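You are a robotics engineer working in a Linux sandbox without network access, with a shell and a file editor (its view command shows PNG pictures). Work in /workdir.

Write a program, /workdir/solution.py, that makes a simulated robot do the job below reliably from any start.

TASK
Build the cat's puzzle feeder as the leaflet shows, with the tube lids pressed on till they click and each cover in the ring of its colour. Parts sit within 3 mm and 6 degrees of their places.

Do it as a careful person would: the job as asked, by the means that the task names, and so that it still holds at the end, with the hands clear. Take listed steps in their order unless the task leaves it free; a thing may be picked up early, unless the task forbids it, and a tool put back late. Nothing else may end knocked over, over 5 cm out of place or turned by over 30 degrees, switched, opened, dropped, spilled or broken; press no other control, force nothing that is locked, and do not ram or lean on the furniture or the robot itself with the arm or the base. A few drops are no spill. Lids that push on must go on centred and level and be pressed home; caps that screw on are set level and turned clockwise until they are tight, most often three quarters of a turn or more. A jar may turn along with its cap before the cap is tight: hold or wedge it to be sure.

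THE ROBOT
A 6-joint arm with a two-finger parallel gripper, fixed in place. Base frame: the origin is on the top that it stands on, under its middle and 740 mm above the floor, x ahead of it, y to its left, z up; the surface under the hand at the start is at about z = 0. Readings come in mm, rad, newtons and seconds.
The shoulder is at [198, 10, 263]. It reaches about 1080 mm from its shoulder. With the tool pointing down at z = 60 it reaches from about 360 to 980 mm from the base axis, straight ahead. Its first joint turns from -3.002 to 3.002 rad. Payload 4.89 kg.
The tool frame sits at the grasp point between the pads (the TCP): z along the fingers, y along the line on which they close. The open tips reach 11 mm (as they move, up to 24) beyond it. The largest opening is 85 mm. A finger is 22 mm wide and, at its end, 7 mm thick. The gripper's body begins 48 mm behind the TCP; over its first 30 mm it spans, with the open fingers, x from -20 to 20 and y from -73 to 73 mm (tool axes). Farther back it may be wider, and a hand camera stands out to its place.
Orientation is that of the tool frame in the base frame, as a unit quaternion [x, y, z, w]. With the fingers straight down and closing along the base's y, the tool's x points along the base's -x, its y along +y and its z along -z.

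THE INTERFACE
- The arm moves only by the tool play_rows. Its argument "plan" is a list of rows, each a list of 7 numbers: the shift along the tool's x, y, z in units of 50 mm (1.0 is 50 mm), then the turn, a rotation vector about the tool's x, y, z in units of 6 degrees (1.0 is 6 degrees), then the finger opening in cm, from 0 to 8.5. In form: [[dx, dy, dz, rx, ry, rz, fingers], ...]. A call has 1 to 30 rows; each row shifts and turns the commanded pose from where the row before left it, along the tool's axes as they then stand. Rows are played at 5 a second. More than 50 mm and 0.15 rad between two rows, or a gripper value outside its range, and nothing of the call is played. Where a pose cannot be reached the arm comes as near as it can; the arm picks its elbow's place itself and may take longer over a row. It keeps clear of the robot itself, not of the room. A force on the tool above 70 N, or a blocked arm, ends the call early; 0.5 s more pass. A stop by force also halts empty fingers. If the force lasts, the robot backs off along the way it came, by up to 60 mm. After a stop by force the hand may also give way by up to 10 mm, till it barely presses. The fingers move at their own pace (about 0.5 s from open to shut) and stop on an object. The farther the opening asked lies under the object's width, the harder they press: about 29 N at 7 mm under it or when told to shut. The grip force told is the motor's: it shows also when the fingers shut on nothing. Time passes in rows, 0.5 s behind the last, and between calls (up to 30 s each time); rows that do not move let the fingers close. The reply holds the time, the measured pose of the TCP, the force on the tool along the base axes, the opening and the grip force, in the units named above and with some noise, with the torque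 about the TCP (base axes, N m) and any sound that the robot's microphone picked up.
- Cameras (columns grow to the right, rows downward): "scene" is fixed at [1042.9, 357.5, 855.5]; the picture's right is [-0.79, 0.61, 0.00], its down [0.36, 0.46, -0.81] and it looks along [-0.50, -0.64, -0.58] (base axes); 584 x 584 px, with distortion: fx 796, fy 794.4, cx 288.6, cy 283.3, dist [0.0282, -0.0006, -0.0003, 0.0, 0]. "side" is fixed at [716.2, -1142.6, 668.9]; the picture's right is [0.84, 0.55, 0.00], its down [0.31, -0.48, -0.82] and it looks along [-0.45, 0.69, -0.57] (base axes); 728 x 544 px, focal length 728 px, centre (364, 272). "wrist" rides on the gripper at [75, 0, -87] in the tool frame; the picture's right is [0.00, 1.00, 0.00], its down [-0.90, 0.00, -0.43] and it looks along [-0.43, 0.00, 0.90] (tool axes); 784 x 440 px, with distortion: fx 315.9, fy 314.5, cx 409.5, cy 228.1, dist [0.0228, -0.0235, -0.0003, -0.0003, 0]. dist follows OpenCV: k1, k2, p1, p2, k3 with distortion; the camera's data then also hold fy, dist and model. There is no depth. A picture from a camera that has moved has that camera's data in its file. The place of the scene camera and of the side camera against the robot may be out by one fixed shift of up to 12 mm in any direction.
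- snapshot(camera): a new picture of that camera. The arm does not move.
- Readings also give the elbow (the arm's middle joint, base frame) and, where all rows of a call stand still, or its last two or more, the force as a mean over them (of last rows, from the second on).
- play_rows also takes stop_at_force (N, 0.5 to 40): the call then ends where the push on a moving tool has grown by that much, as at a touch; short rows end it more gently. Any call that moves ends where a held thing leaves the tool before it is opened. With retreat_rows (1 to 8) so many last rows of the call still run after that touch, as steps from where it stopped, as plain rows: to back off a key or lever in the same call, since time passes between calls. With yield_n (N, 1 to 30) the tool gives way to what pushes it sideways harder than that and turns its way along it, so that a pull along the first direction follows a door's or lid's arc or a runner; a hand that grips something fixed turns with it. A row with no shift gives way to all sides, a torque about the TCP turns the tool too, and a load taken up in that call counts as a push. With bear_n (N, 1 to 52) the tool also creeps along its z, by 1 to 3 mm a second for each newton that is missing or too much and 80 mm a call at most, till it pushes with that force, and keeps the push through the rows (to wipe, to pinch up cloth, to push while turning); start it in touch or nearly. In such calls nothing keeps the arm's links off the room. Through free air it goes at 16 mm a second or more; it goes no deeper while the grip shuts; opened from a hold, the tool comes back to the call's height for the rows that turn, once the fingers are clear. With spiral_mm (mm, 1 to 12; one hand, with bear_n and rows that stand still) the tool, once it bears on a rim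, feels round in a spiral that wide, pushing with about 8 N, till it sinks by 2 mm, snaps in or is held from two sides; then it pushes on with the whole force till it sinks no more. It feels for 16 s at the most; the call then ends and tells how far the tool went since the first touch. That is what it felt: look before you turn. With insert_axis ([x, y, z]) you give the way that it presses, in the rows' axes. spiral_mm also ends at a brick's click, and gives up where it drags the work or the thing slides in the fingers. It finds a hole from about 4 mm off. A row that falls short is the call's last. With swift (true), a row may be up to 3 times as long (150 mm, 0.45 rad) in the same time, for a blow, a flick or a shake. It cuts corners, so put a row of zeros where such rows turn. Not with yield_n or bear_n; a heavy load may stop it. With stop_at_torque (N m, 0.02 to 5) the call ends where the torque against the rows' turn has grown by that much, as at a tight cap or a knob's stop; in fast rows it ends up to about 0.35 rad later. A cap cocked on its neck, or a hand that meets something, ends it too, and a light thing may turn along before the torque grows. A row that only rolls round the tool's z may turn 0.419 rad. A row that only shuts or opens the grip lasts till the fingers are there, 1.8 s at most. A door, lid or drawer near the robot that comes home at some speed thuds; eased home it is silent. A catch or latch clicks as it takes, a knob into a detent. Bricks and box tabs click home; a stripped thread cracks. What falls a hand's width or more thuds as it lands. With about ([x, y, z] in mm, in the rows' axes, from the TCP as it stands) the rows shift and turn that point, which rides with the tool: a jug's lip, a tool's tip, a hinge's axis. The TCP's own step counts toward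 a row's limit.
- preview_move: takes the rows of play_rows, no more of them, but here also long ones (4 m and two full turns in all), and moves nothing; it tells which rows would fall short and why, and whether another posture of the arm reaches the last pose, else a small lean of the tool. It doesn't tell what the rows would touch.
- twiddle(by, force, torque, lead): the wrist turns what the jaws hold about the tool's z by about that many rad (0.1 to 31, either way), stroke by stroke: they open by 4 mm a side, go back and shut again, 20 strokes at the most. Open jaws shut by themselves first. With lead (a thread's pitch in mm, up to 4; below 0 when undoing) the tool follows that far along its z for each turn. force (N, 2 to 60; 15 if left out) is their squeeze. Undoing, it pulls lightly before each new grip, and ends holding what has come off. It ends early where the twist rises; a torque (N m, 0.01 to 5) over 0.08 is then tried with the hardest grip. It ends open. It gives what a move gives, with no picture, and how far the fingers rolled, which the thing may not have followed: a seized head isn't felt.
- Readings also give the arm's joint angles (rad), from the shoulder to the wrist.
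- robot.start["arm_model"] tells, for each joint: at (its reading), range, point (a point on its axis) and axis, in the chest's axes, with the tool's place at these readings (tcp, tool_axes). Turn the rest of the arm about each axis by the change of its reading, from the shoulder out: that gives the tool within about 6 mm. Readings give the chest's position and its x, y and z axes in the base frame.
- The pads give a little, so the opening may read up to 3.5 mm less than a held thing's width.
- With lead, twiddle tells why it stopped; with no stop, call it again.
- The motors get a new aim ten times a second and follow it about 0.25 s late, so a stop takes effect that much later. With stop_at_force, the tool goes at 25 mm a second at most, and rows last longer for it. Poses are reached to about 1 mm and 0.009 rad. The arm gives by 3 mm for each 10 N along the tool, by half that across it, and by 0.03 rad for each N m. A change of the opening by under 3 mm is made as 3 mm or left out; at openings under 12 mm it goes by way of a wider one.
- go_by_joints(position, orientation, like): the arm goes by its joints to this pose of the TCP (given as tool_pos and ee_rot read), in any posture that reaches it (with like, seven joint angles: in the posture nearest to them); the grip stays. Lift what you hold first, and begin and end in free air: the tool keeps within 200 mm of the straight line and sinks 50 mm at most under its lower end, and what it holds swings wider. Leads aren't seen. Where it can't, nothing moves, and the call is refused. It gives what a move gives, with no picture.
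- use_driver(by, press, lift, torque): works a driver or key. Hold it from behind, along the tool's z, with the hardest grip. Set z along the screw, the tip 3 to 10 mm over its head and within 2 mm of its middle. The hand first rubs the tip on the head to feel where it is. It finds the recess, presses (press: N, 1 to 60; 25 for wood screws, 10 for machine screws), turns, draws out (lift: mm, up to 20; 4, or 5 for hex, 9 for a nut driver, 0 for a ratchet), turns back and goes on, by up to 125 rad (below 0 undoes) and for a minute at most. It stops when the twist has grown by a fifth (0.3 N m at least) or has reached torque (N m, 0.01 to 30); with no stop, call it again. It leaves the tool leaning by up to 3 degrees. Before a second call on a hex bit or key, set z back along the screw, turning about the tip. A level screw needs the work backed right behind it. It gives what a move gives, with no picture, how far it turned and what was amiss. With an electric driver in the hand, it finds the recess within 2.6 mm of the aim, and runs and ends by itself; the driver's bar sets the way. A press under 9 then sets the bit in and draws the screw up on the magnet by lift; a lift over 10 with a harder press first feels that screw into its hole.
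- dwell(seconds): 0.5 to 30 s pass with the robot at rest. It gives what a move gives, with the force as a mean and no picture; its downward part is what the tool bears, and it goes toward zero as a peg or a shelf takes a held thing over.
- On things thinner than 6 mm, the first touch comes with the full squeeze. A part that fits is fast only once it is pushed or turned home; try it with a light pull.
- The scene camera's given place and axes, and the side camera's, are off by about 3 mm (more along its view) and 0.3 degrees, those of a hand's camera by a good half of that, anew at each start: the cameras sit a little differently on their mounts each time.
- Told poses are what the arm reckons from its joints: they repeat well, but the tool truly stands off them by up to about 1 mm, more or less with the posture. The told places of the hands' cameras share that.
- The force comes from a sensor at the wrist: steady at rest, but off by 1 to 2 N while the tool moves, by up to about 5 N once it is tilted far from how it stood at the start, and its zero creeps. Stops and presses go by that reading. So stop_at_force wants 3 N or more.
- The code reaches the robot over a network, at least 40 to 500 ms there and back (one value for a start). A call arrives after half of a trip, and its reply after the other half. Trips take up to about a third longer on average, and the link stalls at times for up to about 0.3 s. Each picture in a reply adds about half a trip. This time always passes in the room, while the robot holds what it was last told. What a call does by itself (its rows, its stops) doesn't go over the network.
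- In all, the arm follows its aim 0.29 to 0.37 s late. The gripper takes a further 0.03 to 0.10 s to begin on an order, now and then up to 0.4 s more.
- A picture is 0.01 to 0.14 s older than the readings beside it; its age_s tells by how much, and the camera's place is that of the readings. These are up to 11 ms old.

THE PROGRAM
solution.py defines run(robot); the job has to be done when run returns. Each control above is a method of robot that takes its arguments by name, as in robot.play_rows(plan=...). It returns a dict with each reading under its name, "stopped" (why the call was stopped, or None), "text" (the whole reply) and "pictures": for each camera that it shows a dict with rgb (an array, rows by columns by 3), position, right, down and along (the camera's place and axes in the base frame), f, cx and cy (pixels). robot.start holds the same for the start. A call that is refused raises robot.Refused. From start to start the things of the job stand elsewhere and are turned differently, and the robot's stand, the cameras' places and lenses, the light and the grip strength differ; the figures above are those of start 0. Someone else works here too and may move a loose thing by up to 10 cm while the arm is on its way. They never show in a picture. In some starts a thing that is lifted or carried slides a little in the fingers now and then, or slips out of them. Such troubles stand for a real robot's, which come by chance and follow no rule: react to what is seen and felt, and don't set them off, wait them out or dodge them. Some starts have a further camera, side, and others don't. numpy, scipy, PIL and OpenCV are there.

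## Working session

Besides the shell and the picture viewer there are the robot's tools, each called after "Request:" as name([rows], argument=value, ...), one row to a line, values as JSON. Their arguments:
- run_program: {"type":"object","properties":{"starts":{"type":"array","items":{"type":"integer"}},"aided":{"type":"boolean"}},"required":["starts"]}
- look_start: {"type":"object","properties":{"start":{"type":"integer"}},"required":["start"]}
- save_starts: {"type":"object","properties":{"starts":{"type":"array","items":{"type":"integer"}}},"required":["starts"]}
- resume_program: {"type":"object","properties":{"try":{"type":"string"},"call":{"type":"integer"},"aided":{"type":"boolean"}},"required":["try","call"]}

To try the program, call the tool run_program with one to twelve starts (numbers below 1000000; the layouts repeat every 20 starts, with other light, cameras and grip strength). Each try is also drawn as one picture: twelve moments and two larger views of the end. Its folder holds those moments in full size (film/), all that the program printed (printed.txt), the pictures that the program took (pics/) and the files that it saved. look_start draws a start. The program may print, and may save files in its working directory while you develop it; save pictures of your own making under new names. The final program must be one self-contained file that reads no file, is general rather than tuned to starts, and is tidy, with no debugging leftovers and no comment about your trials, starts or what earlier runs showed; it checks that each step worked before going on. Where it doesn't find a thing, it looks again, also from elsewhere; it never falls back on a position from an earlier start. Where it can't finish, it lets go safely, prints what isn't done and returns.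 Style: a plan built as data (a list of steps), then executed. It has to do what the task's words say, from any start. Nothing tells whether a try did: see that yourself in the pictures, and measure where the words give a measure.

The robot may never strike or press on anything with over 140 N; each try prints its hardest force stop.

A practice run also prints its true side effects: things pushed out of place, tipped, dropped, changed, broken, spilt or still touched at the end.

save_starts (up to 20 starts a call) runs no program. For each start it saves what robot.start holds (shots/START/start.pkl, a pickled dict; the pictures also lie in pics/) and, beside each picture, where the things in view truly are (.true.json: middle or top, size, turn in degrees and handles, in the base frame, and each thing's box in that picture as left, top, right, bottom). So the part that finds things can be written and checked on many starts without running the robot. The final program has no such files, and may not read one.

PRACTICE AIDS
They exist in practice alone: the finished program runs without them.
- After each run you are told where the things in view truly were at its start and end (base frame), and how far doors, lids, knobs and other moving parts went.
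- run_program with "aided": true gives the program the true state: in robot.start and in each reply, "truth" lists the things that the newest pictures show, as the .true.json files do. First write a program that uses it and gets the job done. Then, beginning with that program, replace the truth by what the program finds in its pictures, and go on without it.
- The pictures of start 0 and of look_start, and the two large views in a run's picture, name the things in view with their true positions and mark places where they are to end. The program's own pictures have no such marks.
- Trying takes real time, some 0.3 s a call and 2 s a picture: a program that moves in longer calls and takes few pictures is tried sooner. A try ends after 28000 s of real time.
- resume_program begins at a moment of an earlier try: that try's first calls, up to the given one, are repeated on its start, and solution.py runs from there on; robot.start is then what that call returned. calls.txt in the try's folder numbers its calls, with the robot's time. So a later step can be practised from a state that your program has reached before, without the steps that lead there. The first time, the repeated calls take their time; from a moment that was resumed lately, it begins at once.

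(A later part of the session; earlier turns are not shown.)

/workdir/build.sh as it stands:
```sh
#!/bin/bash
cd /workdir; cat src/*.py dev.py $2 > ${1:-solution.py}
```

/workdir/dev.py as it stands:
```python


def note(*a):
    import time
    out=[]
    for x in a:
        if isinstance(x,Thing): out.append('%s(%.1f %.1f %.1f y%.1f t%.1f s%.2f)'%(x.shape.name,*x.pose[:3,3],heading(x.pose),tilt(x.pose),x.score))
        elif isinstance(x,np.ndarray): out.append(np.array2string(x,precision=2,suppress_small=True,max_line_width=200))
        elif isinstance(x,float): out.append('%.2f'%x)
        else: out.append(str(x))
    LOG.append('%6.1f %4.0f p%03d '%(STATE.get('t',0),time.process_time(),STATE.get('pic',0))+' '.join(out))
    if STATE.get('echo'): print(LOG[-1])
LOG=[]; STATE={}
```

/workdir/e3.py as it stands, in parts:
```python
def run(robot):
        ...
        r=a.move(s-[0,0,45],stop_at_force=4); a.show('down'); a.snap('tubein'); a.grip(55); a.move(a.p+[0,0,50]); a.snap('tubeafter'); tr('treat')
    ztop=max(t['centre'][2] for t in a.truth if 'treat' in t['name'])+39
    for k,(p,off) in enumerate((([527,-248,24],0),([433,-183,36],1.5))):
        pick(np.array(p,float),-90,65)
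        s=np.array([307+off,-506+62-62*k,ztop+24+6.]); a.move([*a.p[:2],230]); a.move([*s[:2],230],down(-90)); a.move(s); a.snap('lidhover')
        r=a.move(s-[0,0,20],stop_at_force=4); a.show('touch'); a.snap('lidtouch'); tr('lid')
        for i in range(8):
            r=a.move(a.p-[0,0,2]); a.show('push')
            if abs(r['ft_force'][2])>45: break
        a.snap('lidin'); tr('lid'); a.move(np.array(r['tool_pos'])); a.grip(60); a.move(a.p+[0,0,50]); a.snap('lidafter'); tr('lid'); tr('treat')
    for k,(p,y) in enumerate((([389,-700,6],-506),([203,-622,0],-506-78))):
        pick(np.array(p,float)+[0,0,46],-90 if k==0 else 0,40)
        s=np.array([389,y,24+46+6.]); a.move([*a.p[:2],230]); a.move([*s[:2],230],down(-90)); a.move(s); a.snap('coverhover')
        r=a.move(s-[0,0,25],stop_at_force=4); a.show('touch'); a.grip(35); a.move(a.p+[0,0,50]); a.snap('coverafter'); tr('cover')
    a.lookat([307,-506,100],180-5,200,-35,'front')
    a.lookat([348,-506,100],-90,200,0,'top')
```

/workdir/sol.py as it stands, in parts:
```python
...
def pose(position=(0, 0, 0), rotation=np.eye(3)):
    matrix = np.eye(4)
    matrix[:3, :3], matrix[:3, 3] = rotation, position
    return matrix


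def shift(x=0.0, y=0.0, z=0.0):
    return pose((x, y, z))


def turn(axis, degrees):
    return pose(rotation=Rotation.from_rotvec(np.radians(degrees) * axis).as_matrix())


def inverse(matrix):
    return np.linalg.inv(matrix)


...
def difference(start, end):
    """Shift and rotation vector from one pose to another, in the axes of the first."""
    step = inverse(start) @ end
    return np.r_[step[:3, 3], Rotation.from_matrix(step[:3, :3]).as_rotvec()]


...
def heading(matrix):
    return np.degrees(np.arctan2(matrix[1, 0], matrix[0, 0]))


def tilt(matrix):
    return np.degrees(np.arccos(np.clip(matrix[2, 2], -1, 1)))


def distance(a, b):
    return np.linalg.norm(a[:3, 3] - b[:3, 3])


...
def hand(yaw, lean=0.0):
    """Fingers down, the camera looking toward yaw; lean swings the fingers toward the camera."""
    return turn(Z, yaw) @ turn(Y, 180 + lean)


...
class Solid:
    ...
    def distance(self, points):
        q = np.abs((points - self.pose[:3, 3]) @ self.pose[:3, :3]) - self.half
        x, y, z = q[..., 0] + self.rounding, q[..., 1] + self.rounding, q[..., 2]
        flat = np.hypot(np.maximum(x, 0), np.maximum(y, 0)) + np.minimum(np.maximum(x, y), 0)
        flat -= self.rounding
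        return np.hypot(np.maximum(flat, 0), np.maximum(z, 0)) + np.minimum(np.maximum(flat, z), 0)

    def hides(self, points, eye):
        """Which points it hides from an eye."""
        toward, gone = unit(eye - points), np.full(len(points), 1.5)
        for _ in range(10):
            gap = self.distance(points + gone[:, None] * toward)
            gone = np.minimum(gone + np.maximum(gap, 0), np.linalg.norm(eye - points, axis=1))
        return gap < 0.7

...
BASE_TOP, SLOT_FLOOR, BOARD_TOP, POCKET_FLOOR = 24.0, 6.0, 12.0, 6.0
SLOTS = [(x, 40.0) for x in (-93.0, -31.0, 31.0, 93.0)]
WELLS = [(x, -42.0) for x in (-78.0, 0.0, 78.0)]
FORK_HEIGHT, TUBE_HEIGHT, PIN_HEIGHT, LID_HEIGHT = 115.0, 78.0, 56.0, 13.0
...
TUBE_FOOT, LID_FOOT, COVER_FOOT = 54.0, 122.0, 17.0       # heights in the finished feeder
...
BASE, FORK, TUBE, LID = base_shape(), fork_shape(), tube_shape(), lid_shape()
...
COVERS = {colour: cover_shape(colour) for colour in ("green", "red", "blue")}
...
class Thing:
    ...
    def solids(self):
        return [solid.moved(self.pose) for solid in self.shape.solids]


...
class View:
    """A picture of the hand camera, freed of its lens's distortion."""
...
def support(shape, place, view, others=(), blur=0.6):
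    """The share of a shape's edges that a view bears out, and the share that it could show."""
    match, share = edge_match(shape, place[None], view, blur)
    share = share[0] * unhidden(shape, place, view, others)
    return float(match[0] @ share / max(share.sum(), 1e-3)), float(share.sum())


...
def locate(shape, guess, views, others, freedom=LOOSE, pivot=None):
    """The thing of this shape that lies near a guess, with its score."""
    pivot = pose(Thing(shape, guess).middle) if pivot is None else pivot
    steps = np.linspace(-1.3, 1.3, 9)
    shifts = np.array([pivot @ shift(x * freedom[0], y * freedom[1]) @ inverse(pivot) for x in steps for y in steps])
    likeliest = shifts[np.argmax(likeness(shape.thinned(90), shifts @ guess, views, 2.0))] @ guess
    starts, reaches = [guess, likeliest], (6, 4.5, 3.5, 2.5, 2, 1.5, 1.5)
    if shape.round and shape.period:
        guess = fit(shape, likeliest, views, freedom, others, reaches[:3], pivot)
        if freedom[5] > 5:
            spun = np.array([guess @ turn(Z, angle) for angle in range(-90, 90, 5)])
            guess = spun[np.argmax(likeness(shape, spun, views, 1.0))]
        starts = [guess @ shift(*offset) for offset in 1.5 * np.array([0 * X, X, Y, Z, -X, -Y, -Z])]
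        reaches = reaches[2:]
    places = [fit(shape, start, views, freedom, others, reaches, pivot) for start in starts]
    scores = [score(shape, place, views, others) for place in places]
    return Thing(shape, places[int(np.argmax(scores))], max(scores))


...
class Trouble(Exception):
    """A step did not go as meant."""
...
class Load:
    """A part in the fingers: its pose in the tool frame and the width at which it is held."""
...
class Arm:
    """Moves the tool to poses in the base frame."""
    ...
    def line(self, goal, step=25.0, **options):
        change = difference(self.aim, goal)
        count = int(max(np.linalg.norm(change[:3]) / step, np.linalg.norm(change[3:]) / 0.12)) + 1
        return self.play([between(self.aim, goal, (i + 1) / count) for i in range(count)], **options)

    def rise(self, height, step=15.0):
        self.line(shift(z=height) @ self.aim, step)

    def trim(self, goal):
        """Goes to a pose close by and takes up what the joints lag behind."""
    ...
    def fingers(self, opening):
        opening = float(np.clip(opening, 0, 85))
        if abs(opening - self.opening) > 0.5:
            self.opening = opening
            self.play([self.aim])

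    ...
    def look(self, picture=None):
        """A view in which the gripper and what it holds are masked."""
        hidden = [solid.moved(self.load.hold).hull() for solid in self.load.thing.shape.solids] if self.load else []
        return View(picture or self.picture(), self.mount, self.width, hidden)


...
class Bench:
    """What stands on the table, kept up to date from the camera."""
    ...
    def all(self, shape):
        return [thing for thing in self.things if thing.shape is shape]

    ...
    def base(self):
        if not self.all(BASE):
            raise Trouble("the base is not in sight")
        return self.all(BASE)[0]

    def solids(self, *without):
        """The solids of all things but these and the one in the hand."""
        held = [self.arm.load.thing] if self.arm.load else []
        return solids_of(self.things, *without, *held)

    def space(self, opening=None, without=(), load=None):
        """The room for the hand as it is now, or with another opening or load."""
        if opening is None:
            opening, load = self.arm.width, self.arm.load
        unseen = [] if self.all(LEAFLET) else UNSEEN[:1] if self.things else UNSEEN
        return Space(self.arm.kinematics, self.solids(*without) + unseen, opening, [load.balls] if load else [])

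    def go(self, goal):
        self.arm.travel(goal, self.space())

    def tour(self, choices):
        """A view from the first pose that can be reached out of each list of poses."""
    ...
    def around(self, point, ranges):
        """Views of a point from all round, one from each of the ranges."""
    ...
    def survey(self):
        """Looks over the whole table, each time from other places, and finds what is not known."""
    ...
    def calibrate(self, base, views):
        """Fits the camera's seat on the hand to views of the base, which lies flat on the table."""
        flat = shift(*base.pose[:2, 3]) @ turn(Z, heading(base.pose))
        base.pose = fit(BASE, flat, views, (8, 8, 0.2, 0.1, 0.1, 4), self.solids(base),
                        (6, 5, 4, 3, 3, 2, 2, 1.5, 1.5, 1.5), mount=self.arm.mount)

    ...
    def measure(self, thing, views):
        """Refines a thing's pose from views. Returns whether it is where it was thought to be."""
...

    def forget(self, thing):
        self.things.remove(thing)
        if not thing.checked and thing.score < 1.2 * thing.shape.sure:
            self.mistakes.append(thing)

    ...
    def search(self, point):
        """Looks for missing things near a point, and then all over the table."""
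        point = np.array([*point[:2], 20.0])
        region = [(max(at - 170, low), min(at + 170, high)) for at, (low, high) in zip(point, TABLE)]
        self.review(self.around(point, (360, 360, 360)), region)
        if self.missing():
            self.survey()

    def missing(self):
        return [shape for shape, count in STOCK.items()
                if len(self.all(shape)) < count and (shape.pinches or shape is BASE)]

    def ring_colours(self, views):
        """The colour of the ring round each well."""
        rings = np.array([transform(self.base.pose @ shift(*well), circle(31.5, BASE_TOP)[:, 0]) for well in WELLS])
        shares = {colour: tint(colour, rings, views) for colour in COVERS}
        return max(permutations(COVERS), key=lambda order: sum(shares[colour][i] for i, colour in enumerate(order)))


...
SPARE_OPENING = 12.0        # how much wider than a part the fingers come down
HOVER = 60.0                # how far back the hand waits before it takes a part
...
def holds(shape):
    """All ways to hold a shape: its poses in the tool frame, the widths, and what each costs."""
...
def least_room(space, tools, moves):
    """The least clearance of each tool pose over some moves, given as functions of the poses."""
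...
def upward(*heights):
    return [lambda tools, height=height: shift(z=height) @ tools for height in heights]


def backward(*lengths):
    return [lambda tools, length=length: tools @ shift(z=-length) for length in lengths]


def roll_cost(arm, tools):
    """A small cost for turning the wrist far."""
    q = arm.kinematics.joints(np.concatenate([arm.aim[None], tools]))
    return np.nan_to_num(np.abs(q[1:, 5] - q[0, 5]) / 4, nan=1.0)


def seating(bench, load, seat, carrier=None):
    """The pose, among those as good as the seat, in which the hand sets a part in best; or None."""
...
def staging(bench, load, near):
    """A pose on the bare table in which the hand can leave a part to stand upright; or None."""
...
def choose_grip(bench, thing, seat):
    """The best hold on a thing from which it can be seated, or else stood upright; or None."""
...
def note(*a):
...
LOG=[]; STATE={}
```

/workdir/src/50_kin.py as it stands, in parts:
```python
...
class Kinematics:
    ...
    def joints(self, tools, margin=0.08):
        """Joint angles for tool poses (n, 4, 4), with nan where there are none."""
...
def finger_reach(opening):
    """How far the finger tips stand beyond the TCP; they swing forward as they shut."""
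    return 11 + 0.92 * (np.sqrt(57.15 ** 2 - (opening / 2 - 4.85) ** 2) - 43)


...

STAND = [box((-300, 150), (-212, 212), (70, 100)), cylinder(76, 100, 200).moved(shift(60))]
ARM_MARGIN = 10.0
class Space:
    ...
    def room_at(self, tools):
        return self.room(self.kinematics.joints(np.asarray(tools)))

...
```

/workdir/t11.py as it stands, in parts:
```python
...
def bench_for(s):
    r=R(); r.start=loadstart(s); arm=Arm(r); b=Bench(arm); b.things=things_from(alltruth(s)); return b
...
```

```bash
cd /workdir && sed -i 's/cylinder(76, 100, 200)/cylinder(76, 100, 185)/' src/50_kin.py && cat > src/80_build.py <<'EOF'


# ---------------------------------------------------------------- the steps

@dataclass(eq=False)
class Step:
    """One part to go into one seat."""
    name: str
    shape: Shape
    seat: np.ndarray            # in the frame of the base
    needs: tuple = ()           # the steps whose parts carry this one
    part: Thing = None
    tries: int = 0


def make_plan(ring_colours):
    """The steps in the leaflet's order."""
    forks = [Step(f"fork {i + 1}", FORK, shift(*slot, SLOT_FLOOR)) for i, slot in enumerate(SLOTS)]
    gaps = [np.mean(pair, 0) for pair in zip(SLOTS, SLOTS[1:])]
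    tubes = [Step(f"tube {i + 1}", TUBE, shift(*gap, TUBE_FOOT), tuple(forks[i:i + 2]))
             for i, gap in enumerate(gaps)]
    lids = [Step(f"lid {i + 1}", LID, shift(*gap, LID_FOOT), (tubes[i],)) for i, gap in enumerate(gaps)]
    covers = [Step(shape.name, shape, shift(*WELLS[ring_colours.index(colour)], COVER_FOOT))
              for colour, shape in COVERS.items()]
    return forks + tubes + lids + covers


# sideways offsets in mm, tried in turn where a part does not go in
NUDGES = [(0, 0), (0, 0), (0.8, 0), (-0.8, 0), (0, 0.8), (0, -0.8), (1.5, 0), (-1.5, 0)]


class Builder:
    def __init__(self, robot):
        self.arm = Arm(robot)
        self.bench = Bench(self.arm)
        self.steps = []

    # ---- getting ready

    def prepare(self):
        """Finds everything, fits the camera on the base and reads its rings."""
        arm, bench = self.arm, self.bench
        arm.rise(max(370 - arm.aim[2, 3], 0), 30)
        for _ in range(3):
            bench.survey()
            if not bench.missing():
                break
        views = bench.around(bench.base.middle, (230, 330, 230, 330, 230, 330))
        bench.calibrate(bench.base, views)
        note("mount", difference(pose(), arm.mount.error)[:3], np.degrees(difference(pose(), arm.mount.error)[3:]), len(views))
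        self.steps = make_plan(bench.ring_colours(views))

    def seat_of(self, step):
        """Where a step's part belongs; a lid goes where its tube hangs."""
        if step.shape is LID:
            return step.needs[0].part.pose @ shift(z=LID_FOOT - TUBE_FOOT)
        return self.bench.base.pose @ step.seat

    # ---- taking a part

    def choose_part(self, step):
        """The nearest loose part for a step that can be gripped."""
        seat = self.seat_of(step)
        for again in (False, True):
            loose = [thing for thing in self.bench.all(step.shape) if not thing.placed]
            for thing in sorted(loose, key=lambda thing: distance(thing.pose, seat)):
                if choose_grip(self.bench, thing, seat):
                    return thing
            if not again:
                self.bench.survey()
        raise Trouble(f"no {step.shape.name} within reach")

    def approach(self, load):
        """Two views of a part, the second from where the hand waits to take it."""
        arm, bench = self.arm, self.bench
        tool = load.thing.pose @ inverse(load.hold)
        arm.fingers(load.width + SPARE_OPENING)
        sides = np.array([tool @ shift(z=-back) @ turn(Z, roll)
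                          for back in (140, 100, 190) for roll in (90, -90, 135, -135, 50, -50, 0)])
        sides = sides[np.argsort(np.arange(len(sides)) // 2 + roll_cost(arm, sides), kind="stable")]
        others = bench.solids(load.thing) + STAND
        views = bench.tour([[side for side in sides if not any(
            solid.hides(load.thing.middle[None], (side @ arm.mount.told)[:3, 3])[0] for solid in others)] or sides])
        bench.go(tool @ shift(z=-HOVER))
        return views + [arm.look()]

    def examine(self, thing, seat):
        """Measures a part from close by and stops before it. Returns the grip to take."""
        bench = self.bench
        load = choose_grip(bench, thing, seat)
        for _ in range(3):
            if load is None:
                break
            views = self.approach(load)
            if not (bench.measure(thing, views) and bench.confirms(thing, views[-1])):
                bench.forget(thing)
                bench.search(thing.middle)
                raise Trouble(f"the {thing.shape.name} was not where it had been seen")
            thing.checked = True
            bench.check_neighbours(thing, views)
            load = choose_grip(bench, thing, seat)
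            if load and distance(thing.pose @ inverse(load.hold) @ shift(z=-HOVER), self.arm.aim) < 40:
                return load
        raise Trouble(f"no grip on the {thing.shape.name}")

    def pick(self, thing, seat):
        arm = self.arm
        load = self.examine(thing, seat)
        tool = thing.pose @ inverse(load.hold)
        note("grip", thing, "lean", 180 - tilt(tool), "rel", 180 - tilt(load.hold), "hold", load.hold[:3, 3])
        arm.fingers(load.width + SPARE_OPENING)
        self.bench.go(tool @ shift(z=-HOVER))
        arm.line(tool @ shift(z=-35))
        if arm.line(tool, 5, stop_at_force=6) and distance(arm.tool, tool) > 2.5:
            arm.line(tool @ shift(z=-HOVER), 10)
            raise Trouble(f"the fingers met something on the way to the {thing.shape.name}")
        arm.trim(tool)
        arm.fingers(load.width - 9)
        note("closed", arm.width, difference(tool, arm.tool)[:3])
        if not -4.5 < arm.width - load.width < 2.5:
            self.release(load)
            raise Trouble(f"the fingers did not shut on the {thing.shape.name}")
        load.hold = inverse(arm.tool) @ tool @ load.hold
        load.hold[1, 3] = 0
        arm.load = load
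        arm.rise(25, 6)

    def release(self, load, away=None):
        """Opens the fingers and draws them back along their length."""
        arm = self.arm
        if arm.load:
            load.thing.pose, arm.load = arm.tool @ load.hold, None
        arm.fingers(load.width + SPARE_OPENING)
        arm.line(arm.aim @ shift(z=-HOVER), 15)

    def look_in_hand(self):
        """Measures how the part lies in the fingers. Returns a view of all else."""
        arm, load = self.arm, self.arm.load
        picture = arm.picture()
        view = View(picture, arm.mount, arm.width)
        pinch = view.tool @ shift(z=finger_reach(load.width) - 8)
        steady, slid = (locate(load.thing.shape, view.tool @ load.hold, [view], [], freedom, pinch)
                        for freedom in ((2, 0.7, 1, 0.2, 0.2, 1), (5, 0.7, 5, 2, 12, 2)))
        found = slid if slid.score > steady.score + 0.04 else steady
        hold = inverse(view.tool) @ found.pose
        note("in hand", steady.score, slid.score, hold[:3, 3], "change", hold[:3, 3] - load.hold[:3, 3], np.degrees(difference(load.hold, hold)[3:]))
        if found.score > 0.5 * load.thing.shape.sure:
            load.hold = hold
        return arm.look(picture)

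    def set_down(self):
        """Stands the held part on a free spot of the table."""
        arm, bench, load = self.arm, self.bench, self.arm.load
        self.look_in_hand()
        place = staging(bench, load, arm.aim[:3, 3] * [1, 1, 0])
        if place is None:
            raise Trouble("no place to set the part down")
        note("stage at", place[:3, 3], tilt(place))
        bench.go(shift(z=40) @ place @ inverse(load.hold))
        self.look_in_hand()
        tool = place @ inverse(load.hold)
        arm.line(shift(z=6) @ tool, 12)
        arm.line(shift(z=-3) @ tool, 1.0, stop_at_force=3.5)
        note("set down", arm.tool[2, 3] - tool[2, 3])
        self.release(load)
        load.thing.pose = shift(*load.thing.pose[:2, 3]) @ turn(Z, heading(load.thing.pose))

    # ---- seating a part

    def aim_at(self, step, spin, height, views):
        """Waits above the seat and measures part and seat. Returns the tool pose that seats it."""
        arm, bench = self.arm, self.bench
        arm.line(shift(z=height) @ self.seat_of(step) @ spin @ inverse(arm.load.hold), 15)
        views.append(self.look_in_hand())
        carrier = step.needs[0].part if step.shape is LID else bench.base
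        if not bench.measure(carrier, views[-2:]):
            arm.rise(60)
            raise Trouble(f"the {carrier.shape.name} is not where it was")
        return self.seat_of(step) @ spin @ inverse(arm.load.hold)

    def insert(self, step):
        """Lowers the held part into its seat, and tries anew where it stops short."""
        arm, bench, load = self.arm, self.bench, self.arm.load
        seat = seating(bench, load, self.seat_of(step), step.shape is LID)
        spin, entry, views = inverse(self.seat_of(step)) @ seat, step.shape.entry, []
        bench.go(shift(z=85) @ seat @ inverse(load.hold))
        self.aim_at(step, spin, 85, views)
        for nudge in NUDGES:
            tool = self.aim_at(step, spin, entry + 12, views)
            tool = shift(*tool[:3, :2] @ nudge * [1, 1, 0]) @ tool
            arm.trim(shift(z=entry + 2.5) @ tool)
            before = arm.tool[:3, 3] - tool[:3, 3]
            arm.heard = ""
            arm.line(shift(z=-entry - 5) @ arm.aim, 1.6, stop_at_force=4)
            short = arm.tool[2, 3] - tool[2, 3]
            note("insert", step.name, nudge, "before", before, "after", arm.tool[:3, 3] - tool[:3, 3], arm.heard, np.array(arm.reading["ft_force"]))
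            if step.shape is LID and short < 7 and "snap" not in arm.heard:
                self.push(tool, 20)
            if "snap" in arm.heard or short < (7 if step.shape is LID else 2.5):
                return
            arm.line(shift(z=entry + 12) @ tool, 6)
        raise Trouble(f"{step.name} does not go in")

    def push(self, tool, force):
        """Presses down with growing force until something clicks, and eases off again."""
        arm, start = self.arm, self.arm.aim
        while "snap" not in arm.heard and arm.reading["ft_force"][2] < force and distance(start, arm.aim) < force / 2:
            arm.line(shift(z=-1.5) @ arm.aim)
            note("push", arm.tool[:3, 3] - tool[:3, 3], np.array(arm.reading["ft_force"]), arm.heard)
        arm.line(shift(z=max(arm.tool[2, 3] - arm.aim[2, 3], 0)) @ arm.aim)

    def press_lid(self, step):
        """Presses a lid that sits on its tube home with the finger tips."""
        arm, lid = self.arm, step.part
        arm.fingers(20)
        top = shift(*lid.pose[:3, 3]) @ shift(z=LID_HEIGHT + finger_reach(20)) @ pose(rotation=arm.aim[:3, :3])
        arm.line(shift(z=12) @ top, 15)
        arm.trim(shift(z=4) @ top)
        arm.line(shift(z=-6) @ arm.aim, 1.6, stop_at_force=4)
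        self.push(top, 52)
        arm.rise(HOVER)

    def in_place(self, step, views):
        """Whether the views show a step's part in its seat; where it is, is noted."""
        bench, part = self.bench, step.part
        if not bench.measure(part, views):
            return False
        seat = bench.base.pose @ step.seat
        turned = (heading(part.pose) - heading(seat) + 90) % 180 - 90 if step.shape.period else 0.0
        middle = shift(*step.shape.middle)
        note("in place", step.name, difference(seat @ middle, part.pose @ middle)[:3], tilt(part.pose), turned)
        return distance(part.pose @ middle, seat @ middle) < 2.6 and max(tilt(part.pose), abs(turned)) < 5

    def inspect(self, step):
        """Two views of what has just been seated, with the base measured in them."""
        arm, bench = self.arm, self.bench
        bench.go(shift(z=15) @ arm.aim)
        views = [arm.look()]
        views += bench.tour([[shift(z=up) @ arm.aim @ turn(Z, roll) for up in (0, 50) for roll in (70, -70)]])
        bench.measure(bench.base, views)
        return views

    def do(self, step):
        arm, bench = self.arm, self.bench
        if arm.load and arm.load.thing.shape is not step.shape:
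            self.set_down()
        thing = arm.load.thing if arm.load else self.choose_part(step)
        for _ in range(4):
            if not arm.load:
                self.pick(thing, self.seat_of(step))
            self.look_in_hand()
            if seating(bench, arm.load, self.seat_of(step)) is not None:
                break
            self.set_down()
        else:
            raise Trouble(f"no grip from which {step.name} can be seated")
        self.insert(step)
        self.release(arm.load)
        step.part, thing.placed = thing, True
        if step.shape is LID and "snap" not in arm.heard:
            self.press_lid(step)
        clicked = step.shape is not LID or "snap" in arm.heard
        thing.pose = self.seat_of(step) @ turn(Z, heading(inverse(self.seat_of(step)) @ thing.pose))
        if not (self.in_place(step, self.inspect(step)) and clicked):
            step.part, thing.placed = None, False
            raise Trouble(f"{step.name} does not sit right")

    def recover(self):
        """Gets the hand clear and looks at what is around it."""
        arm, bench = self.arm, self.bench
        if not arm.load:
            arm.fingers(max(arm.opening, arm.width + 8))

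    def build(self):
        self.prepare()
        while True:
            open_steps = [step for step in self.steps if not step.part and step.tries < 6
                          and all(need.part for need in step.needs)]
            if not open_steps:
                break
            step = open_steps[0]
            step.tries += 1
            note("STEP", step.name, step.tries)
            try:
                self.do(step)
            except Trouble as trouble:
                note("TROUBLE", trouble)
                print(f"{step.name}: {trouble}")
                try:
                    if "slipped" in str(trouble):
                        self.arm.rise(30)
                        self.bench.search(self.arm.tool[:3, 3])
                except Trouble as trouble:
                    note("TROUBLE again", trouble)
        self.bench.go(pose((450, -450, 330)) @ hand(-90))


def run(robot):
    builder = Builder(robot)
    builder.build()
    for step in builder.steps:
        if not step.part:
            print("not done:", step.name)
EOF
python3 - <<'EOF'
s=open('/workdir/src/70_bench.py').read()
s=s.replace('''    def forget(self, thing):''','''    def confirms(self, thing, view):
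        """Whether one view alone does not speak against a thing's pose."""
        match, share = support(thing.shape, thing.pose, view, self.solids(thing) + STAND, blur=1.0)
        note("confirms", match, share)
        return share < 0.3 or match > 0.4 * thing.shape.sure

    def check_neighbours(self, centre, views):
        """Measures the loose parts near a thing anew, and looks for any that is gone."""
        for thing in list(self.things):
            if thing.shape.pinches and not thing.placed and 0 < distance(thing.pose, centre.pose) < 150:
                shown = self.shown(thing, views)
                if len(shown) > 1 and not self.measure(thing, shown):
                    self.search(thing.middle)
                    raise Trouble(f"a {thing.shape.name} nearby was not where it had been seen")

    def forget(self, thing):''')
open('/workdir/src/70_bench.py','w').write(s)
EOF
cat > devrun.py <<'EOF'


_run=run
class Spy:
    def __init__(self,r): self.r=r; self.start=r.start; self.Refused=r.Refused; self.widths=[]; self.w=85
    def __getattr__(self,n):
        f=getattr(self.r,n)
        def g(**k):
            out=f(**k)
            if 'time_s' in out: STATE['t']=out['time_s']
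            if 'grip_width' in out: self.w=out['grip_width']
            if n=='snapshot': STATE['pic']=STATE.get('pic',0)+1; self.widths.append(self.w)
            if out.get('heard') and out['heard']!='snap': note('HEARD',out['heard'])
            if out.get('stopped') and 'as much as was asked' not in out['stopped']: note('STOPPED',out['stopped'],np.array(out['tool_pos']))
            return out
        return g
def run(robot):
    import traceback,pickle
    spy=Spy(robot)
    try: _run(spy)
    except Exception: note('CRASH',traceback.format_exc()); print('CRASH',traceback.format_exc()[-600:])
    note('END')
    open('log.txt','w').write('\n'.join(LOG)+'\n'); pickle.dump(spy.widths,open('widths.pkl','wb'))
EOF
./build.sh sol.py; ./build.sh solution.py devrun.py; python3 t11.py 2 17 18; python3 -m pyflakes solution.py 2>&1 | head
```

```text
2 2s fork(305,-915) lean15 rel15 direct; fork(134,-952) lean15 rel14 direct; green cover(608,-783) lean15 rel14 direct
17 2s fork(305,-865) lean0 rel0 direct NOWAY; fork(171,-875) lean0 rel0 direct NOWAY; fork(139,-931) lean15 rel14 direct NOWAY; tube(325,-320) lean0 rel0 direct NOWAY; tube(324,-232) lean0 rel0 direct NOWAY; NONE tube [ 221.43 -277.59   19.  ]; lid(485,-416) lean0 rel0 direct NOWAY; lid(400,-294) lean0 rel0 direct NOWAY; lid(432,-82) lean0 rel0 direct NOWAY; blue cover(503,-767) lean0 rel0 direct NOWAY; red cover(389,-750) lean0 rel0 direct NOWAY; green cover(535,-913) lean29 rel30 direct NOWAY
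18 1s fork(473,-967) lean52 rel52 stage; green cover(203,-994) lean22 rel22 direct
python3.13: No module named pyflakes
```

```bash
cd /workdir && python3 - <<'EOF'
from t11 import *
b=bench_for(17); K=b.arm.kinematics
print([ (t.shape.name,t.pose[:3,3].round()) for t in b.things if not t.shape.pinches])
print(b.arm.aim[:3,3],K.joints(b.arm.aim[None],-0.01),b.arm.reading['joint angles'],K.limits.T)
T=shift(z=300)@b.base.pose@hand(0); print(K.joints(T[None],-0.01),b.space(50).room_at([T,b.arm.aim]))
t=[t for t in b.all(TUBE) if tilt(t.pose)>45][0]
poses,widths,costs=holds(TUBE); tools=t.pose@inverse(poses)
room=least_room(b.space(50),tools,backward(0,12,25,40,60)); ok=np.flatnonzero(room>1.5); print(len(ok))
room2=least_room(b.space(38,without=[t]),tools[ok],upward(0,12,25)); ok=ok[room2>1.5]; print(len(ok))
ok=ok[np.argsort(costs[ok])]
for i in ok[:12]: print(costs[i].round(1),(180-tilt(tools[i])).round(),(180-tilt(poses[i])).round(),staging(b,Load(t,poses[i],38),t.middle) is not None)
EOF
```

```text
[('base', array([ 316., -552.,    0.])), ('leaflet', array([  48., -573.,    0.])), ('board', array([ 362., -232.,    0.]))]
[  75.8 -536.8  342.4] [[-1.79  0.1   1.74  1.84  1.57 -1.79]] [-1.794, 0.096, 0.0, 1.737, 1.834, 1.571, -1.792] [[-2.97 -1.66  0.12 -1.15  0.3  -3.05]
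 [ 2.97  1.95  2.86  4.76  2.84  3.05]]
[[nan nan nan nan nan nan]] [-1000.      35.54]
19
19
11.8 15.0 90.0 False
12.0 8.0 98.0 False
12.0 17.0 97.0 False
12.0 17.0 98.0 False
12.0 8.0 97.0 False
12.2 15.0 105.0 False
12.2 15.0 105.0 False
12.5 23.0 112.0 False
12.5 22.0 112.0 False
13.0 15.0 90.0 True
13.0 15.0 90.0 False
13.2 8.0 98.0 False
```

```bash
cd /workdir; ls; wc -l src/*.py dev.py devrun.py; cat build.sh; cat src/10_head.py src/20_shapes.py
```

```text
build.sh
common.py
cover.py
dev.py
devlib.py
devrun.py
devworld.py
ds.py
e1.py
e2.py
e3.py
e4.py
feas.py
fm.py
mk.sh
mont.py
pics
runs
shots
sol.py
solution.py
src
start0
t1.py
t10.py
t11.py
t2.py
t3.py
t4.py
t5.py
t6.py
t7.py
t8.py
t9.py
tmp
  120 src/10_head.py
  221 src/20_shapes.py
  114 src/30_view.py
  109 src/40_fit.py
  185 src/45_find.py
  190 src/50_kin.py
  117 src/60_arm.py
  179 src/70_bench.py
  115 src/75_grip.py
  303 src/80_build.py
   13 dev.py
   23 devrun.py
 1689 total
#!/bin/bash
cd /workdir; cat src/*.py dev.py $2 > ${1:-solution.py}
"""Builds the cat's puzzle feeder: forks into the base, tubes onto the forks, lids, covers.

Parts are found by matching edge models to the hand camera's pictures. Grips and ways are
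chosen with a model of the arm and the table. Lengths are in mm, in the robot's base frame.
"""
from dataclasses import dataclass, field, replace
from functools import cache, cached_property
from itertools import permutations

import cv2
import numpy as np
from scipy.spatial.transform import Rotation

X, Y, Z = np.eye(3)


# ---------------------------------------------------------------- poses (4 x 4 matrices)

def pose(position=(0, 0, 0), rotation=np.eye(3)):
    matrix = np.eye(4)
    matrix[:3, :3], matrix[:3, 3] = rotation, position
    return matrix


def shift(x=0.0, y=0.0, z=0.0):
    return pose((x, y, z))


def turn(axis, degrees):
    return pose(rotation=Rotation.from_rotvec(np.radians(degrees) * axis).as_matrix())


def inverse(matrix):
    return np.linalg.inv(matrix)


def transform(matrix, points):
    """Points (..., n, 3) moved by poses (..., 4, 4)."""
    return points @ np.swapaxes(matrix[..., :3, :3], -1, -2) + matrix[..., None, :3, 3]


def twist(step):
    """The pose of a shift and a rotation vector, given as six numbers."""
    return pose(step[:3], Rotation.from_rotvec(step[3:]).as_matrix())


def difference(start, end):
    """Shift and rotation vector from one pose to another, in the axes of the first."""
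    step = inverse(start) @ end
    return np.r_[step[:3, 3], Rotation.from_matrix(step[:3, :3]).as_rotvec()]


def between(start, end, share):
    return start @ twist(share * difference(start, end))


def heading(matrix):
    return np.degrees(np.arctan2(matrix[1, 0], matrix[0, 0]))


def tilt(matrix):
    return np.degrees(np.arccos(np.clip(matrix[2, 2], -1, 1)))


def distance(a, b):
    return np.linalg.norm(a[:3, 3] - b[:3, 3])


def unit(vectors):
    return vectors / np.maximum(np.linalg.norm(vectors, axis=-1, keepdims=True), 1e-9)


def hand(yaw, lean=0.0):
    """Fingers down, the camera looking toward yaw; lean swings the fingers toward the camera."""
    return turn(Z, yaw) @ turn(Y, 180 + lean)


@dataclass
class Solid:
    """A box whose upright edges may be rounded, up to a cylinder."""
    pose: np.ndarray
    half: tuple
    rounding: float = 0.0

    def moved(self, by):
        return Solid(by @ self.pose, self.half, self.rounding)

    def distance(self, points):
        q = np.abs((points - self.pose[:3, 3]) @ self.pose[:3, :3]) - self.half
        x, y, z = q[..., 0] + self.rounding, q[..., 1] + self.rounding, q[..., 2]
        flat = np.hypot(np.maximum(x, 0), np.maximum(y, 0)) + np.minimum(np.maximum(x, y), 0)
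        flat -= self.rounding
        return np.hypot(np.maximum(flat, 0), np.maximum(z, 0)) + np.minimum(np.maximum(flat, z), 0)

    def hides(self, points, eye):
        """Which points it hides from an eye."""
        toward, gone = unit(eye - points), np.full(len(points), 1.5)
        for _ in range(10):
            gap = self.distance(points + gone[:, None] * toward)
            gone = np.minimum(gone + np.maximum(gap, 0), np.linalg.norm(eye - points, axis=1))
        return gap < 0.7

    def hull(self):
        """Points whose convex hull is the solid."""
        angles = np.radians(np.arange(11.25, 360, 22.5))
        out = np.c_[np.cos(angles), np.sin(angles)]
        rim = np.sign(out) * (np.array(self.half[:2]) - self.rounding) + self.rounding * out
        ends = [np.c_[rim, np.full(len(rim), side * self.half[2])] for side in (-1, 1)]
        return transform(self.pose, np.vstack(ends))


def box(x, y, z, rounding=0.0):
    """A solid from its ranges along the three axes."""
    limits = np.array([x, y, z], float)
    return Solid(pose(limits.mean(1)), tuple(np.ptp(limits, axis=1) / 2), rounding)


def cylinder(radius, low, high):
    return box((-radius, radius), (-radius, radius), (low, high), radius)


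# ---------------------------------------------------------------- what the things look like

ALWAYS = np.zeros(3)


def straight(start, end, first=ALWAYS, second=None, step=3.0):
    """Samples of an edge, as rows of point, stretch of the edge and three face normals.

    A sample is seen where its first or second face is turned to the eye, and its third too.
    """
    start, end = np.array(start, float), np.array(end, float)
    count = max(round(np.linalg.norm(end - start) / step), 2)
    points = start + np.outer((np.arange(count) + 1) / (count + 1), end - start)
    faces = first, first if second is None else second, ALWAYS
    return np.array([[point, (end - start) / count, *faces] for point in points])


def circle(radius, z, first=None, second=None, third=None, count=48):
    """Samples of a level circle. Faces are given in degrees: 0 is outward, 90 is up."""
    angles = np.linspace(0, 2 * np.pi, count, endpoint=False)
    out = np.c_[np.cos(angles), np.sin(angles), 0 * angles]
    faces = [0 * out if face is None else np.cos(np.radians(face)) * out + np.sin(np.radians(face)) * Z
             for face in (first, first if second is None else second, third)]
    return np.stack([radius * out + z * Z, np.cross(Z, out) * 2 * np.pi * radius / count, *faces], 1)


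def rim(radius, z, upper, lower, count=48):
    """A circle between two faces that is an edge only as part of the outline."""
    return np.vstack([circle(radius, z, upper, third=lower + 180, count=count),
                      circle(radius, z, lower, third=upper + 180, count=count)])


def rectangle(x, y, z, corner=0.0, step=3.0):
    """The sides of a level rectangle that faces up, without its rounded corners."""
    return np.vstack([straight((x[0] + corner, side, z), (x[1] - corner, side, z), Z, step=step) for side in y]
                     + [straight((side, y[0] + corner, z), (side, y[1] - corner, z), Z, step=step) for side in x])


def moved(edges, by):
    edges = edges @ by[:3, :3].T
    edges[:, 0] += by[:3, 3]
    return edges


@dataclass(eq=False)
class Shape:
    """A kind of thing. Its frame has the origin under its middle and z upward."""
    name: str
    solids: list                    # what the hand must keep clear of
    edges: np.ndarray               # see straight()
    barrels: list = field(default_factory=list)     # (axis samples, radius): outlines of round parts
    colour: str = ""
    spots: list = field(default_factory=list)       # points that show the colour
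    round: bool = False             # its body is round about z
    period: float = 180.0           # the turn about z after which it looks the same; 0 for any
    rests: list = field(default_factory=list)       # ways of lying, other than upright
    pinches: list = field(default_factory=list)     # (width, yaws, height, depths of the finger tips)
    topples: tuple = (0,)           # tilts from which it falls onto its foot
    sure: float = 0.5               # the score from which a find is beyond doubt
    slant: float = 10.0             # the lean of the fingers up to which it is seated without a new grip
    entry: float = 0.0              # how deep it goes into its seat

    def outline(self, eyes):
        """Edge points, their directions and which are seen, for eyes (n, 3) in its frame."""
        eyes = eyes.astype(np.float32)
        points, along, *faces = np.moveaxis(self.edges.astype(np.float32), 1, 0)
        least = 0.04 * np.linalg.norm(eyes, axis=1, keepdims=True)
        facing = [(eyes @ face.T - np.sum(points * face, 1) > least) | ~face.any(1) for face in faces]
        seen = (facing[0] | facing[1]) & facing[2]
        size = (len(eyes), len(points), 3)
        parts = [(np.broadcast_to(points, size), np.broadcast_to(along, size), seen)]
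        for line, radius in self.barrels:
            line, stretch = line[:, 0].astype(np.float32), line[0, 1].astype(np.float32)
            axis = unit(stretch)
            across = eyes - line[0] - np.outer((eyes - line[0]) @ axis, axis)
            near = np.minimum(radius / np.linalg.norm(across, axis=1, keepdims=True), 1)
            for side in (-1, 1):
                out = near * unit(across) + side * np.sqrt(1 - near ** 2) * np.cross(axis, unit(across))
                side_line = line + radius * out[:, None]
                parts.append((side_line, np.broadcast_to(stretch, side_line.shape),
                              np.repeat(near < 0.6, len(line), 1)))
        return [np.concatenate(column, 1) for column in zip(*parts)]

    @cached_property
    def hull(self):
        return np.vstack([solid.hull() for solid in self.solids])

    @cached_property
    def balls(self):
        """Points on its surface, as balls without size."""
        low, high = (np.vstack([solid.hull()[first:first + 16] for solid in self.solids]) for first in (0, 16))
        points = np.linspace(low, high, int(np.ptp(self.hull[:, 2]) / 30) + 2)[:, ::2].reshape(-1, 3)
        return np.c_[points, np.ones(len(points))]

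    @cached_property
    def middle(self):
        return (self.hull.min(0) + self.hull.max(0)) / 2

    def thinned(self, count):
        """The same shape with about so many edge samples."""
        every = max(round(len(self.edges) / count), 1)
        return replace(self, edges=self.edges[::every],
                       barrels=[(line[every // 2::every], radius) for line, radius in self.barrels
                                if len(line) > every // 2])


BASE_TOP, SLOT_FLOOR, BOARD_TOP, POCKET_FLOOR = 24.0, 6.0, 12.0, 6.0
SLOTS = [(x, 40.0) for x in (-93.0, -31.0, 31.0, 93.0)]
WELLS = [(x, -42.0) for x in (-78.0, 0.0, 78.0)]
FORK_HEIGHT, TUBE_HEIGHT, PIN_HEIGHT, LID_HEIGHT = 115.0, 78.0, 56.0, 13.0
ALL_ROUND = range(0, 360, 15)
TUBE_FOOT, LID_FOOT, COVER_FOOT = 54.0, 122.0, 17.0       # heights in the finished feeder


def base_shape():
    edges = [rectangle((-124.7, 124.7), (-79.8, 79.8), BASE_TOP, corner=16, step=8)]
    edges += [rectangle((x - 8.5, x + 8.5), (y - 15.5, y + 15.5), BASE_TOP) for x, y in SLOTS]
    edges += [moved(circle(radius, BASE_TOP, 90, count=36), shift(*well))
              for well in WELLS for radius in (22.55, 29, 33.9)]
    spots = [(x, y, BASE_TOP) for x in (-112, -62, 0, 62, 112) for y in (4, 68)]
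    return Shape("base", [box((-125, 125), (-80, 80), (0, BASE_TOP), 12)], np.vstack(edges),
                 colour="wood", spots=spots, period=360)


def fork_shape():
    top, notch = FORK_HEIGHT, FORK_HEIGHT - 14
    edges = []
    for sy in (-1, 1):
        edges += [straight((-8, 15 * sy, top), (8, 15 * sy, top), Z, sy * Y, step=2),
                  straight((-8, 15 * sy, 2), (8, 15 * sy, 2), -Z, sy * Y, step=4),
                  straight((-8, 6.5 * sy, top), (8, 6.5 * sy, top), Z, step=4),
                  straight((8 * sy, -15, 2), (8 * sy, 15, 2), -Z, sy * X, step=5),
                  straight((8 * sy, -3.5, notch), (8 * sy, 3.5, notch), sy * X)]
        for sx in (-1, 1):
            edges += [straight((8 * sx, 15 * sy, 6), (8 * sx, 15 * sy, top), sx * X, sy * Y, step=6),
                      straight((8 * sx, 6.5 * sy, top), (8 * sx, 15 * sy, top), Z, sx * X, step=2),
                      straight((8 * sx, 3.5 * sy, notch), (8 * sx, 3.5 * sy, top - 3), sx * X, step=3.5)]
    return Shape("fork", [box((-8, 8), (-15, 15), (0, top))], np.vstack(edges), colour="wood",
                 spots=[(0, y, z) for y in (-9, 9) for z in (20, 50, 80, 108)],
                 rests=[turn(Y, 90), turn(X, 90)],
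                 slant=32, entry=18,
                 pinches=[(16, (90, 270), 100, (12, 5)), (30, (0, 180), 100, (12, 5))])


def tube_shape():
    edges = [circle(19.05, TUBE_HEIGHT, 90, 0), circle(17.05, TUBE_HEIGHT, 90), rim(18.3, 1.5, 0, -90, 30)]
    barrels = [(straight((0, 0, 4), (0, 0, TUBE_HEIGHT), step=4), 18.8)]
    for side in (-90, 90):
        pin = shift(z=PIN_HEIGHT) @ turn(Y, side)
        edges += [moved(np.vstack([rim(2.9, 29.1, 90, 0, 12), rim(5.7, 21.1, 90, 0, 18),
                                   rim(5.7, 18.4, 0, -90, 18)]), pin)]
        barrels += [(moved(straight((0, 0, 23), (0, 0, 29.5), step=1.5), pin), 2.9)]
    return Shape("tube", [cylinder(19, 0, TUBE_HEIGHT),
                          box((-29.5, 29.5), (-3, 3), (PIN_HEIGHT - 3, PIN_HEIGHT + 3))],
                 np.vstack(edges), barrels, colour="glass",
                 spots=[(x, y, z) for x, y in ((-8, -8), (8, 8), (8, -8)) for z in (30, 48, 66)],
                 round=True, rests=[turn(X, 90)], sure=0.35, entry=14,
                 pinches=[(38, (0, 180), 66, (10, 5)), (38, ALL_ROUND, 66, (10, 5))])


def lid_shape():
    edges = [circle(20.8, LID_HEIGHT, 90, third=0), circle(20.8, LID_HEIGHT, 90, third=225),
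             rim(21.65, 11.7, 45, 0), circle(21.6, 0, 0, -90), circle(7.7, LID_HEIGHT, 90, count=30),
             circle(19.5, 0, -90), circle(7.7, 11, -90, count=30)]
    return Shape("lid", [cylinder(21.7, 0, LID_HEIGHT)], np.vstack(edges),
                 barrels=[(straight((0, 0, 0), (0, 0, LID_HEIGHT)), 21.65)], colour="orange",
                 spots=list(circle(15, LID_HEIGHT - 1, count=8)[:, 0]), round=True, period=0,
                 rests=[turn(X, angle) for angle in (25, 180, 155, 90)], sure=0.6, topples=(0, 30, 60), entry=10,
                 pinches=[(43.3, ALL_ROUND, 8, (5.5, 4, 2.5))])


def cover_shape(colour):
    edges = [circle(26.8, 6.5, 0, -90), circle(27, 10.8, 70), circle(7.05, 40, 90, count=30),
             circle(22, 0, -90)]
    return Shape(colour + " cover", [cylinder(27, 0, 13), cylinder(16, 13, 18), cylinder(9, 18, 40)],
                 np.vstack(edges), barrels=[(straight((0, 0, 24), (0, 0, 36)), 8.5)], colour=colour,
                 spots=list(circle(18, 14, count=8)[:, 0]) + [(0, 0, 35)], round=True, period=0,
                 rests=[turn(X, 122)], topples=(0, 20, 35), slant=32, entry=7,
                 pinches=[(17.7, ALL_ROUND, 32, (9, 5))])


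def board_shape():
    return Shape("board", [box((-130, 130), (-90, 90), (0, BOARD_TOP), 8)],
                 rectangle((-130, 130), (-90, 90), BOARD_TOP, corner=12, step=8), colour="slate",
                 spots=[(x, y, BOARD_TOP) for x in (-115, -45, 45, 115) for y in (-72, 0, 76)])


def leaflet_shape():
    panel = shift(y=-96) @ turn(X, 60.5)
    return Shape("leaflet", [box((-210, 210), (3, 304), (-5, 1)).moved(panel),
                             box((-150, 150), (-60, 96), (0, 60)), box((-110, 110), (0, 96), (0, 170))],
                 moved(rectangle((-210, 210), (0, 304), 0, step=10), panel), period=360, sure=0.4,
                 spots=[(panel @ shift(x, y))[:3, 3] for x in (-160, -50, 50, 160) for y in (50, 150, 250)])


BASE, FORK, TUBE, LID = base_shape(), fork_shape(), tube_shape(), lid_shape()
BOARD, LEAFLET = board_shape(), leaflet_shape()
COVERS = {colour: cover_shape(colour) for colour in ("green", "red", "blue")}


@dataclass(eq=False)
class Thing:
    shape: Shape
    pose: np.ndarray
    score: float = 0.0
    placed: bool = False
    checked: bool = False           # seen from close by

    @property
    def middle(self):
        return transform(self.pose, self.shape.middle[None])[0]

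    @property
    def solids(self):
        return [solid.moved(self.pose) for solid in self.shape.solids]


def solids_of(things, *without):
    return [solid for thing in things if thing not in without for solid in thing.solids]
```

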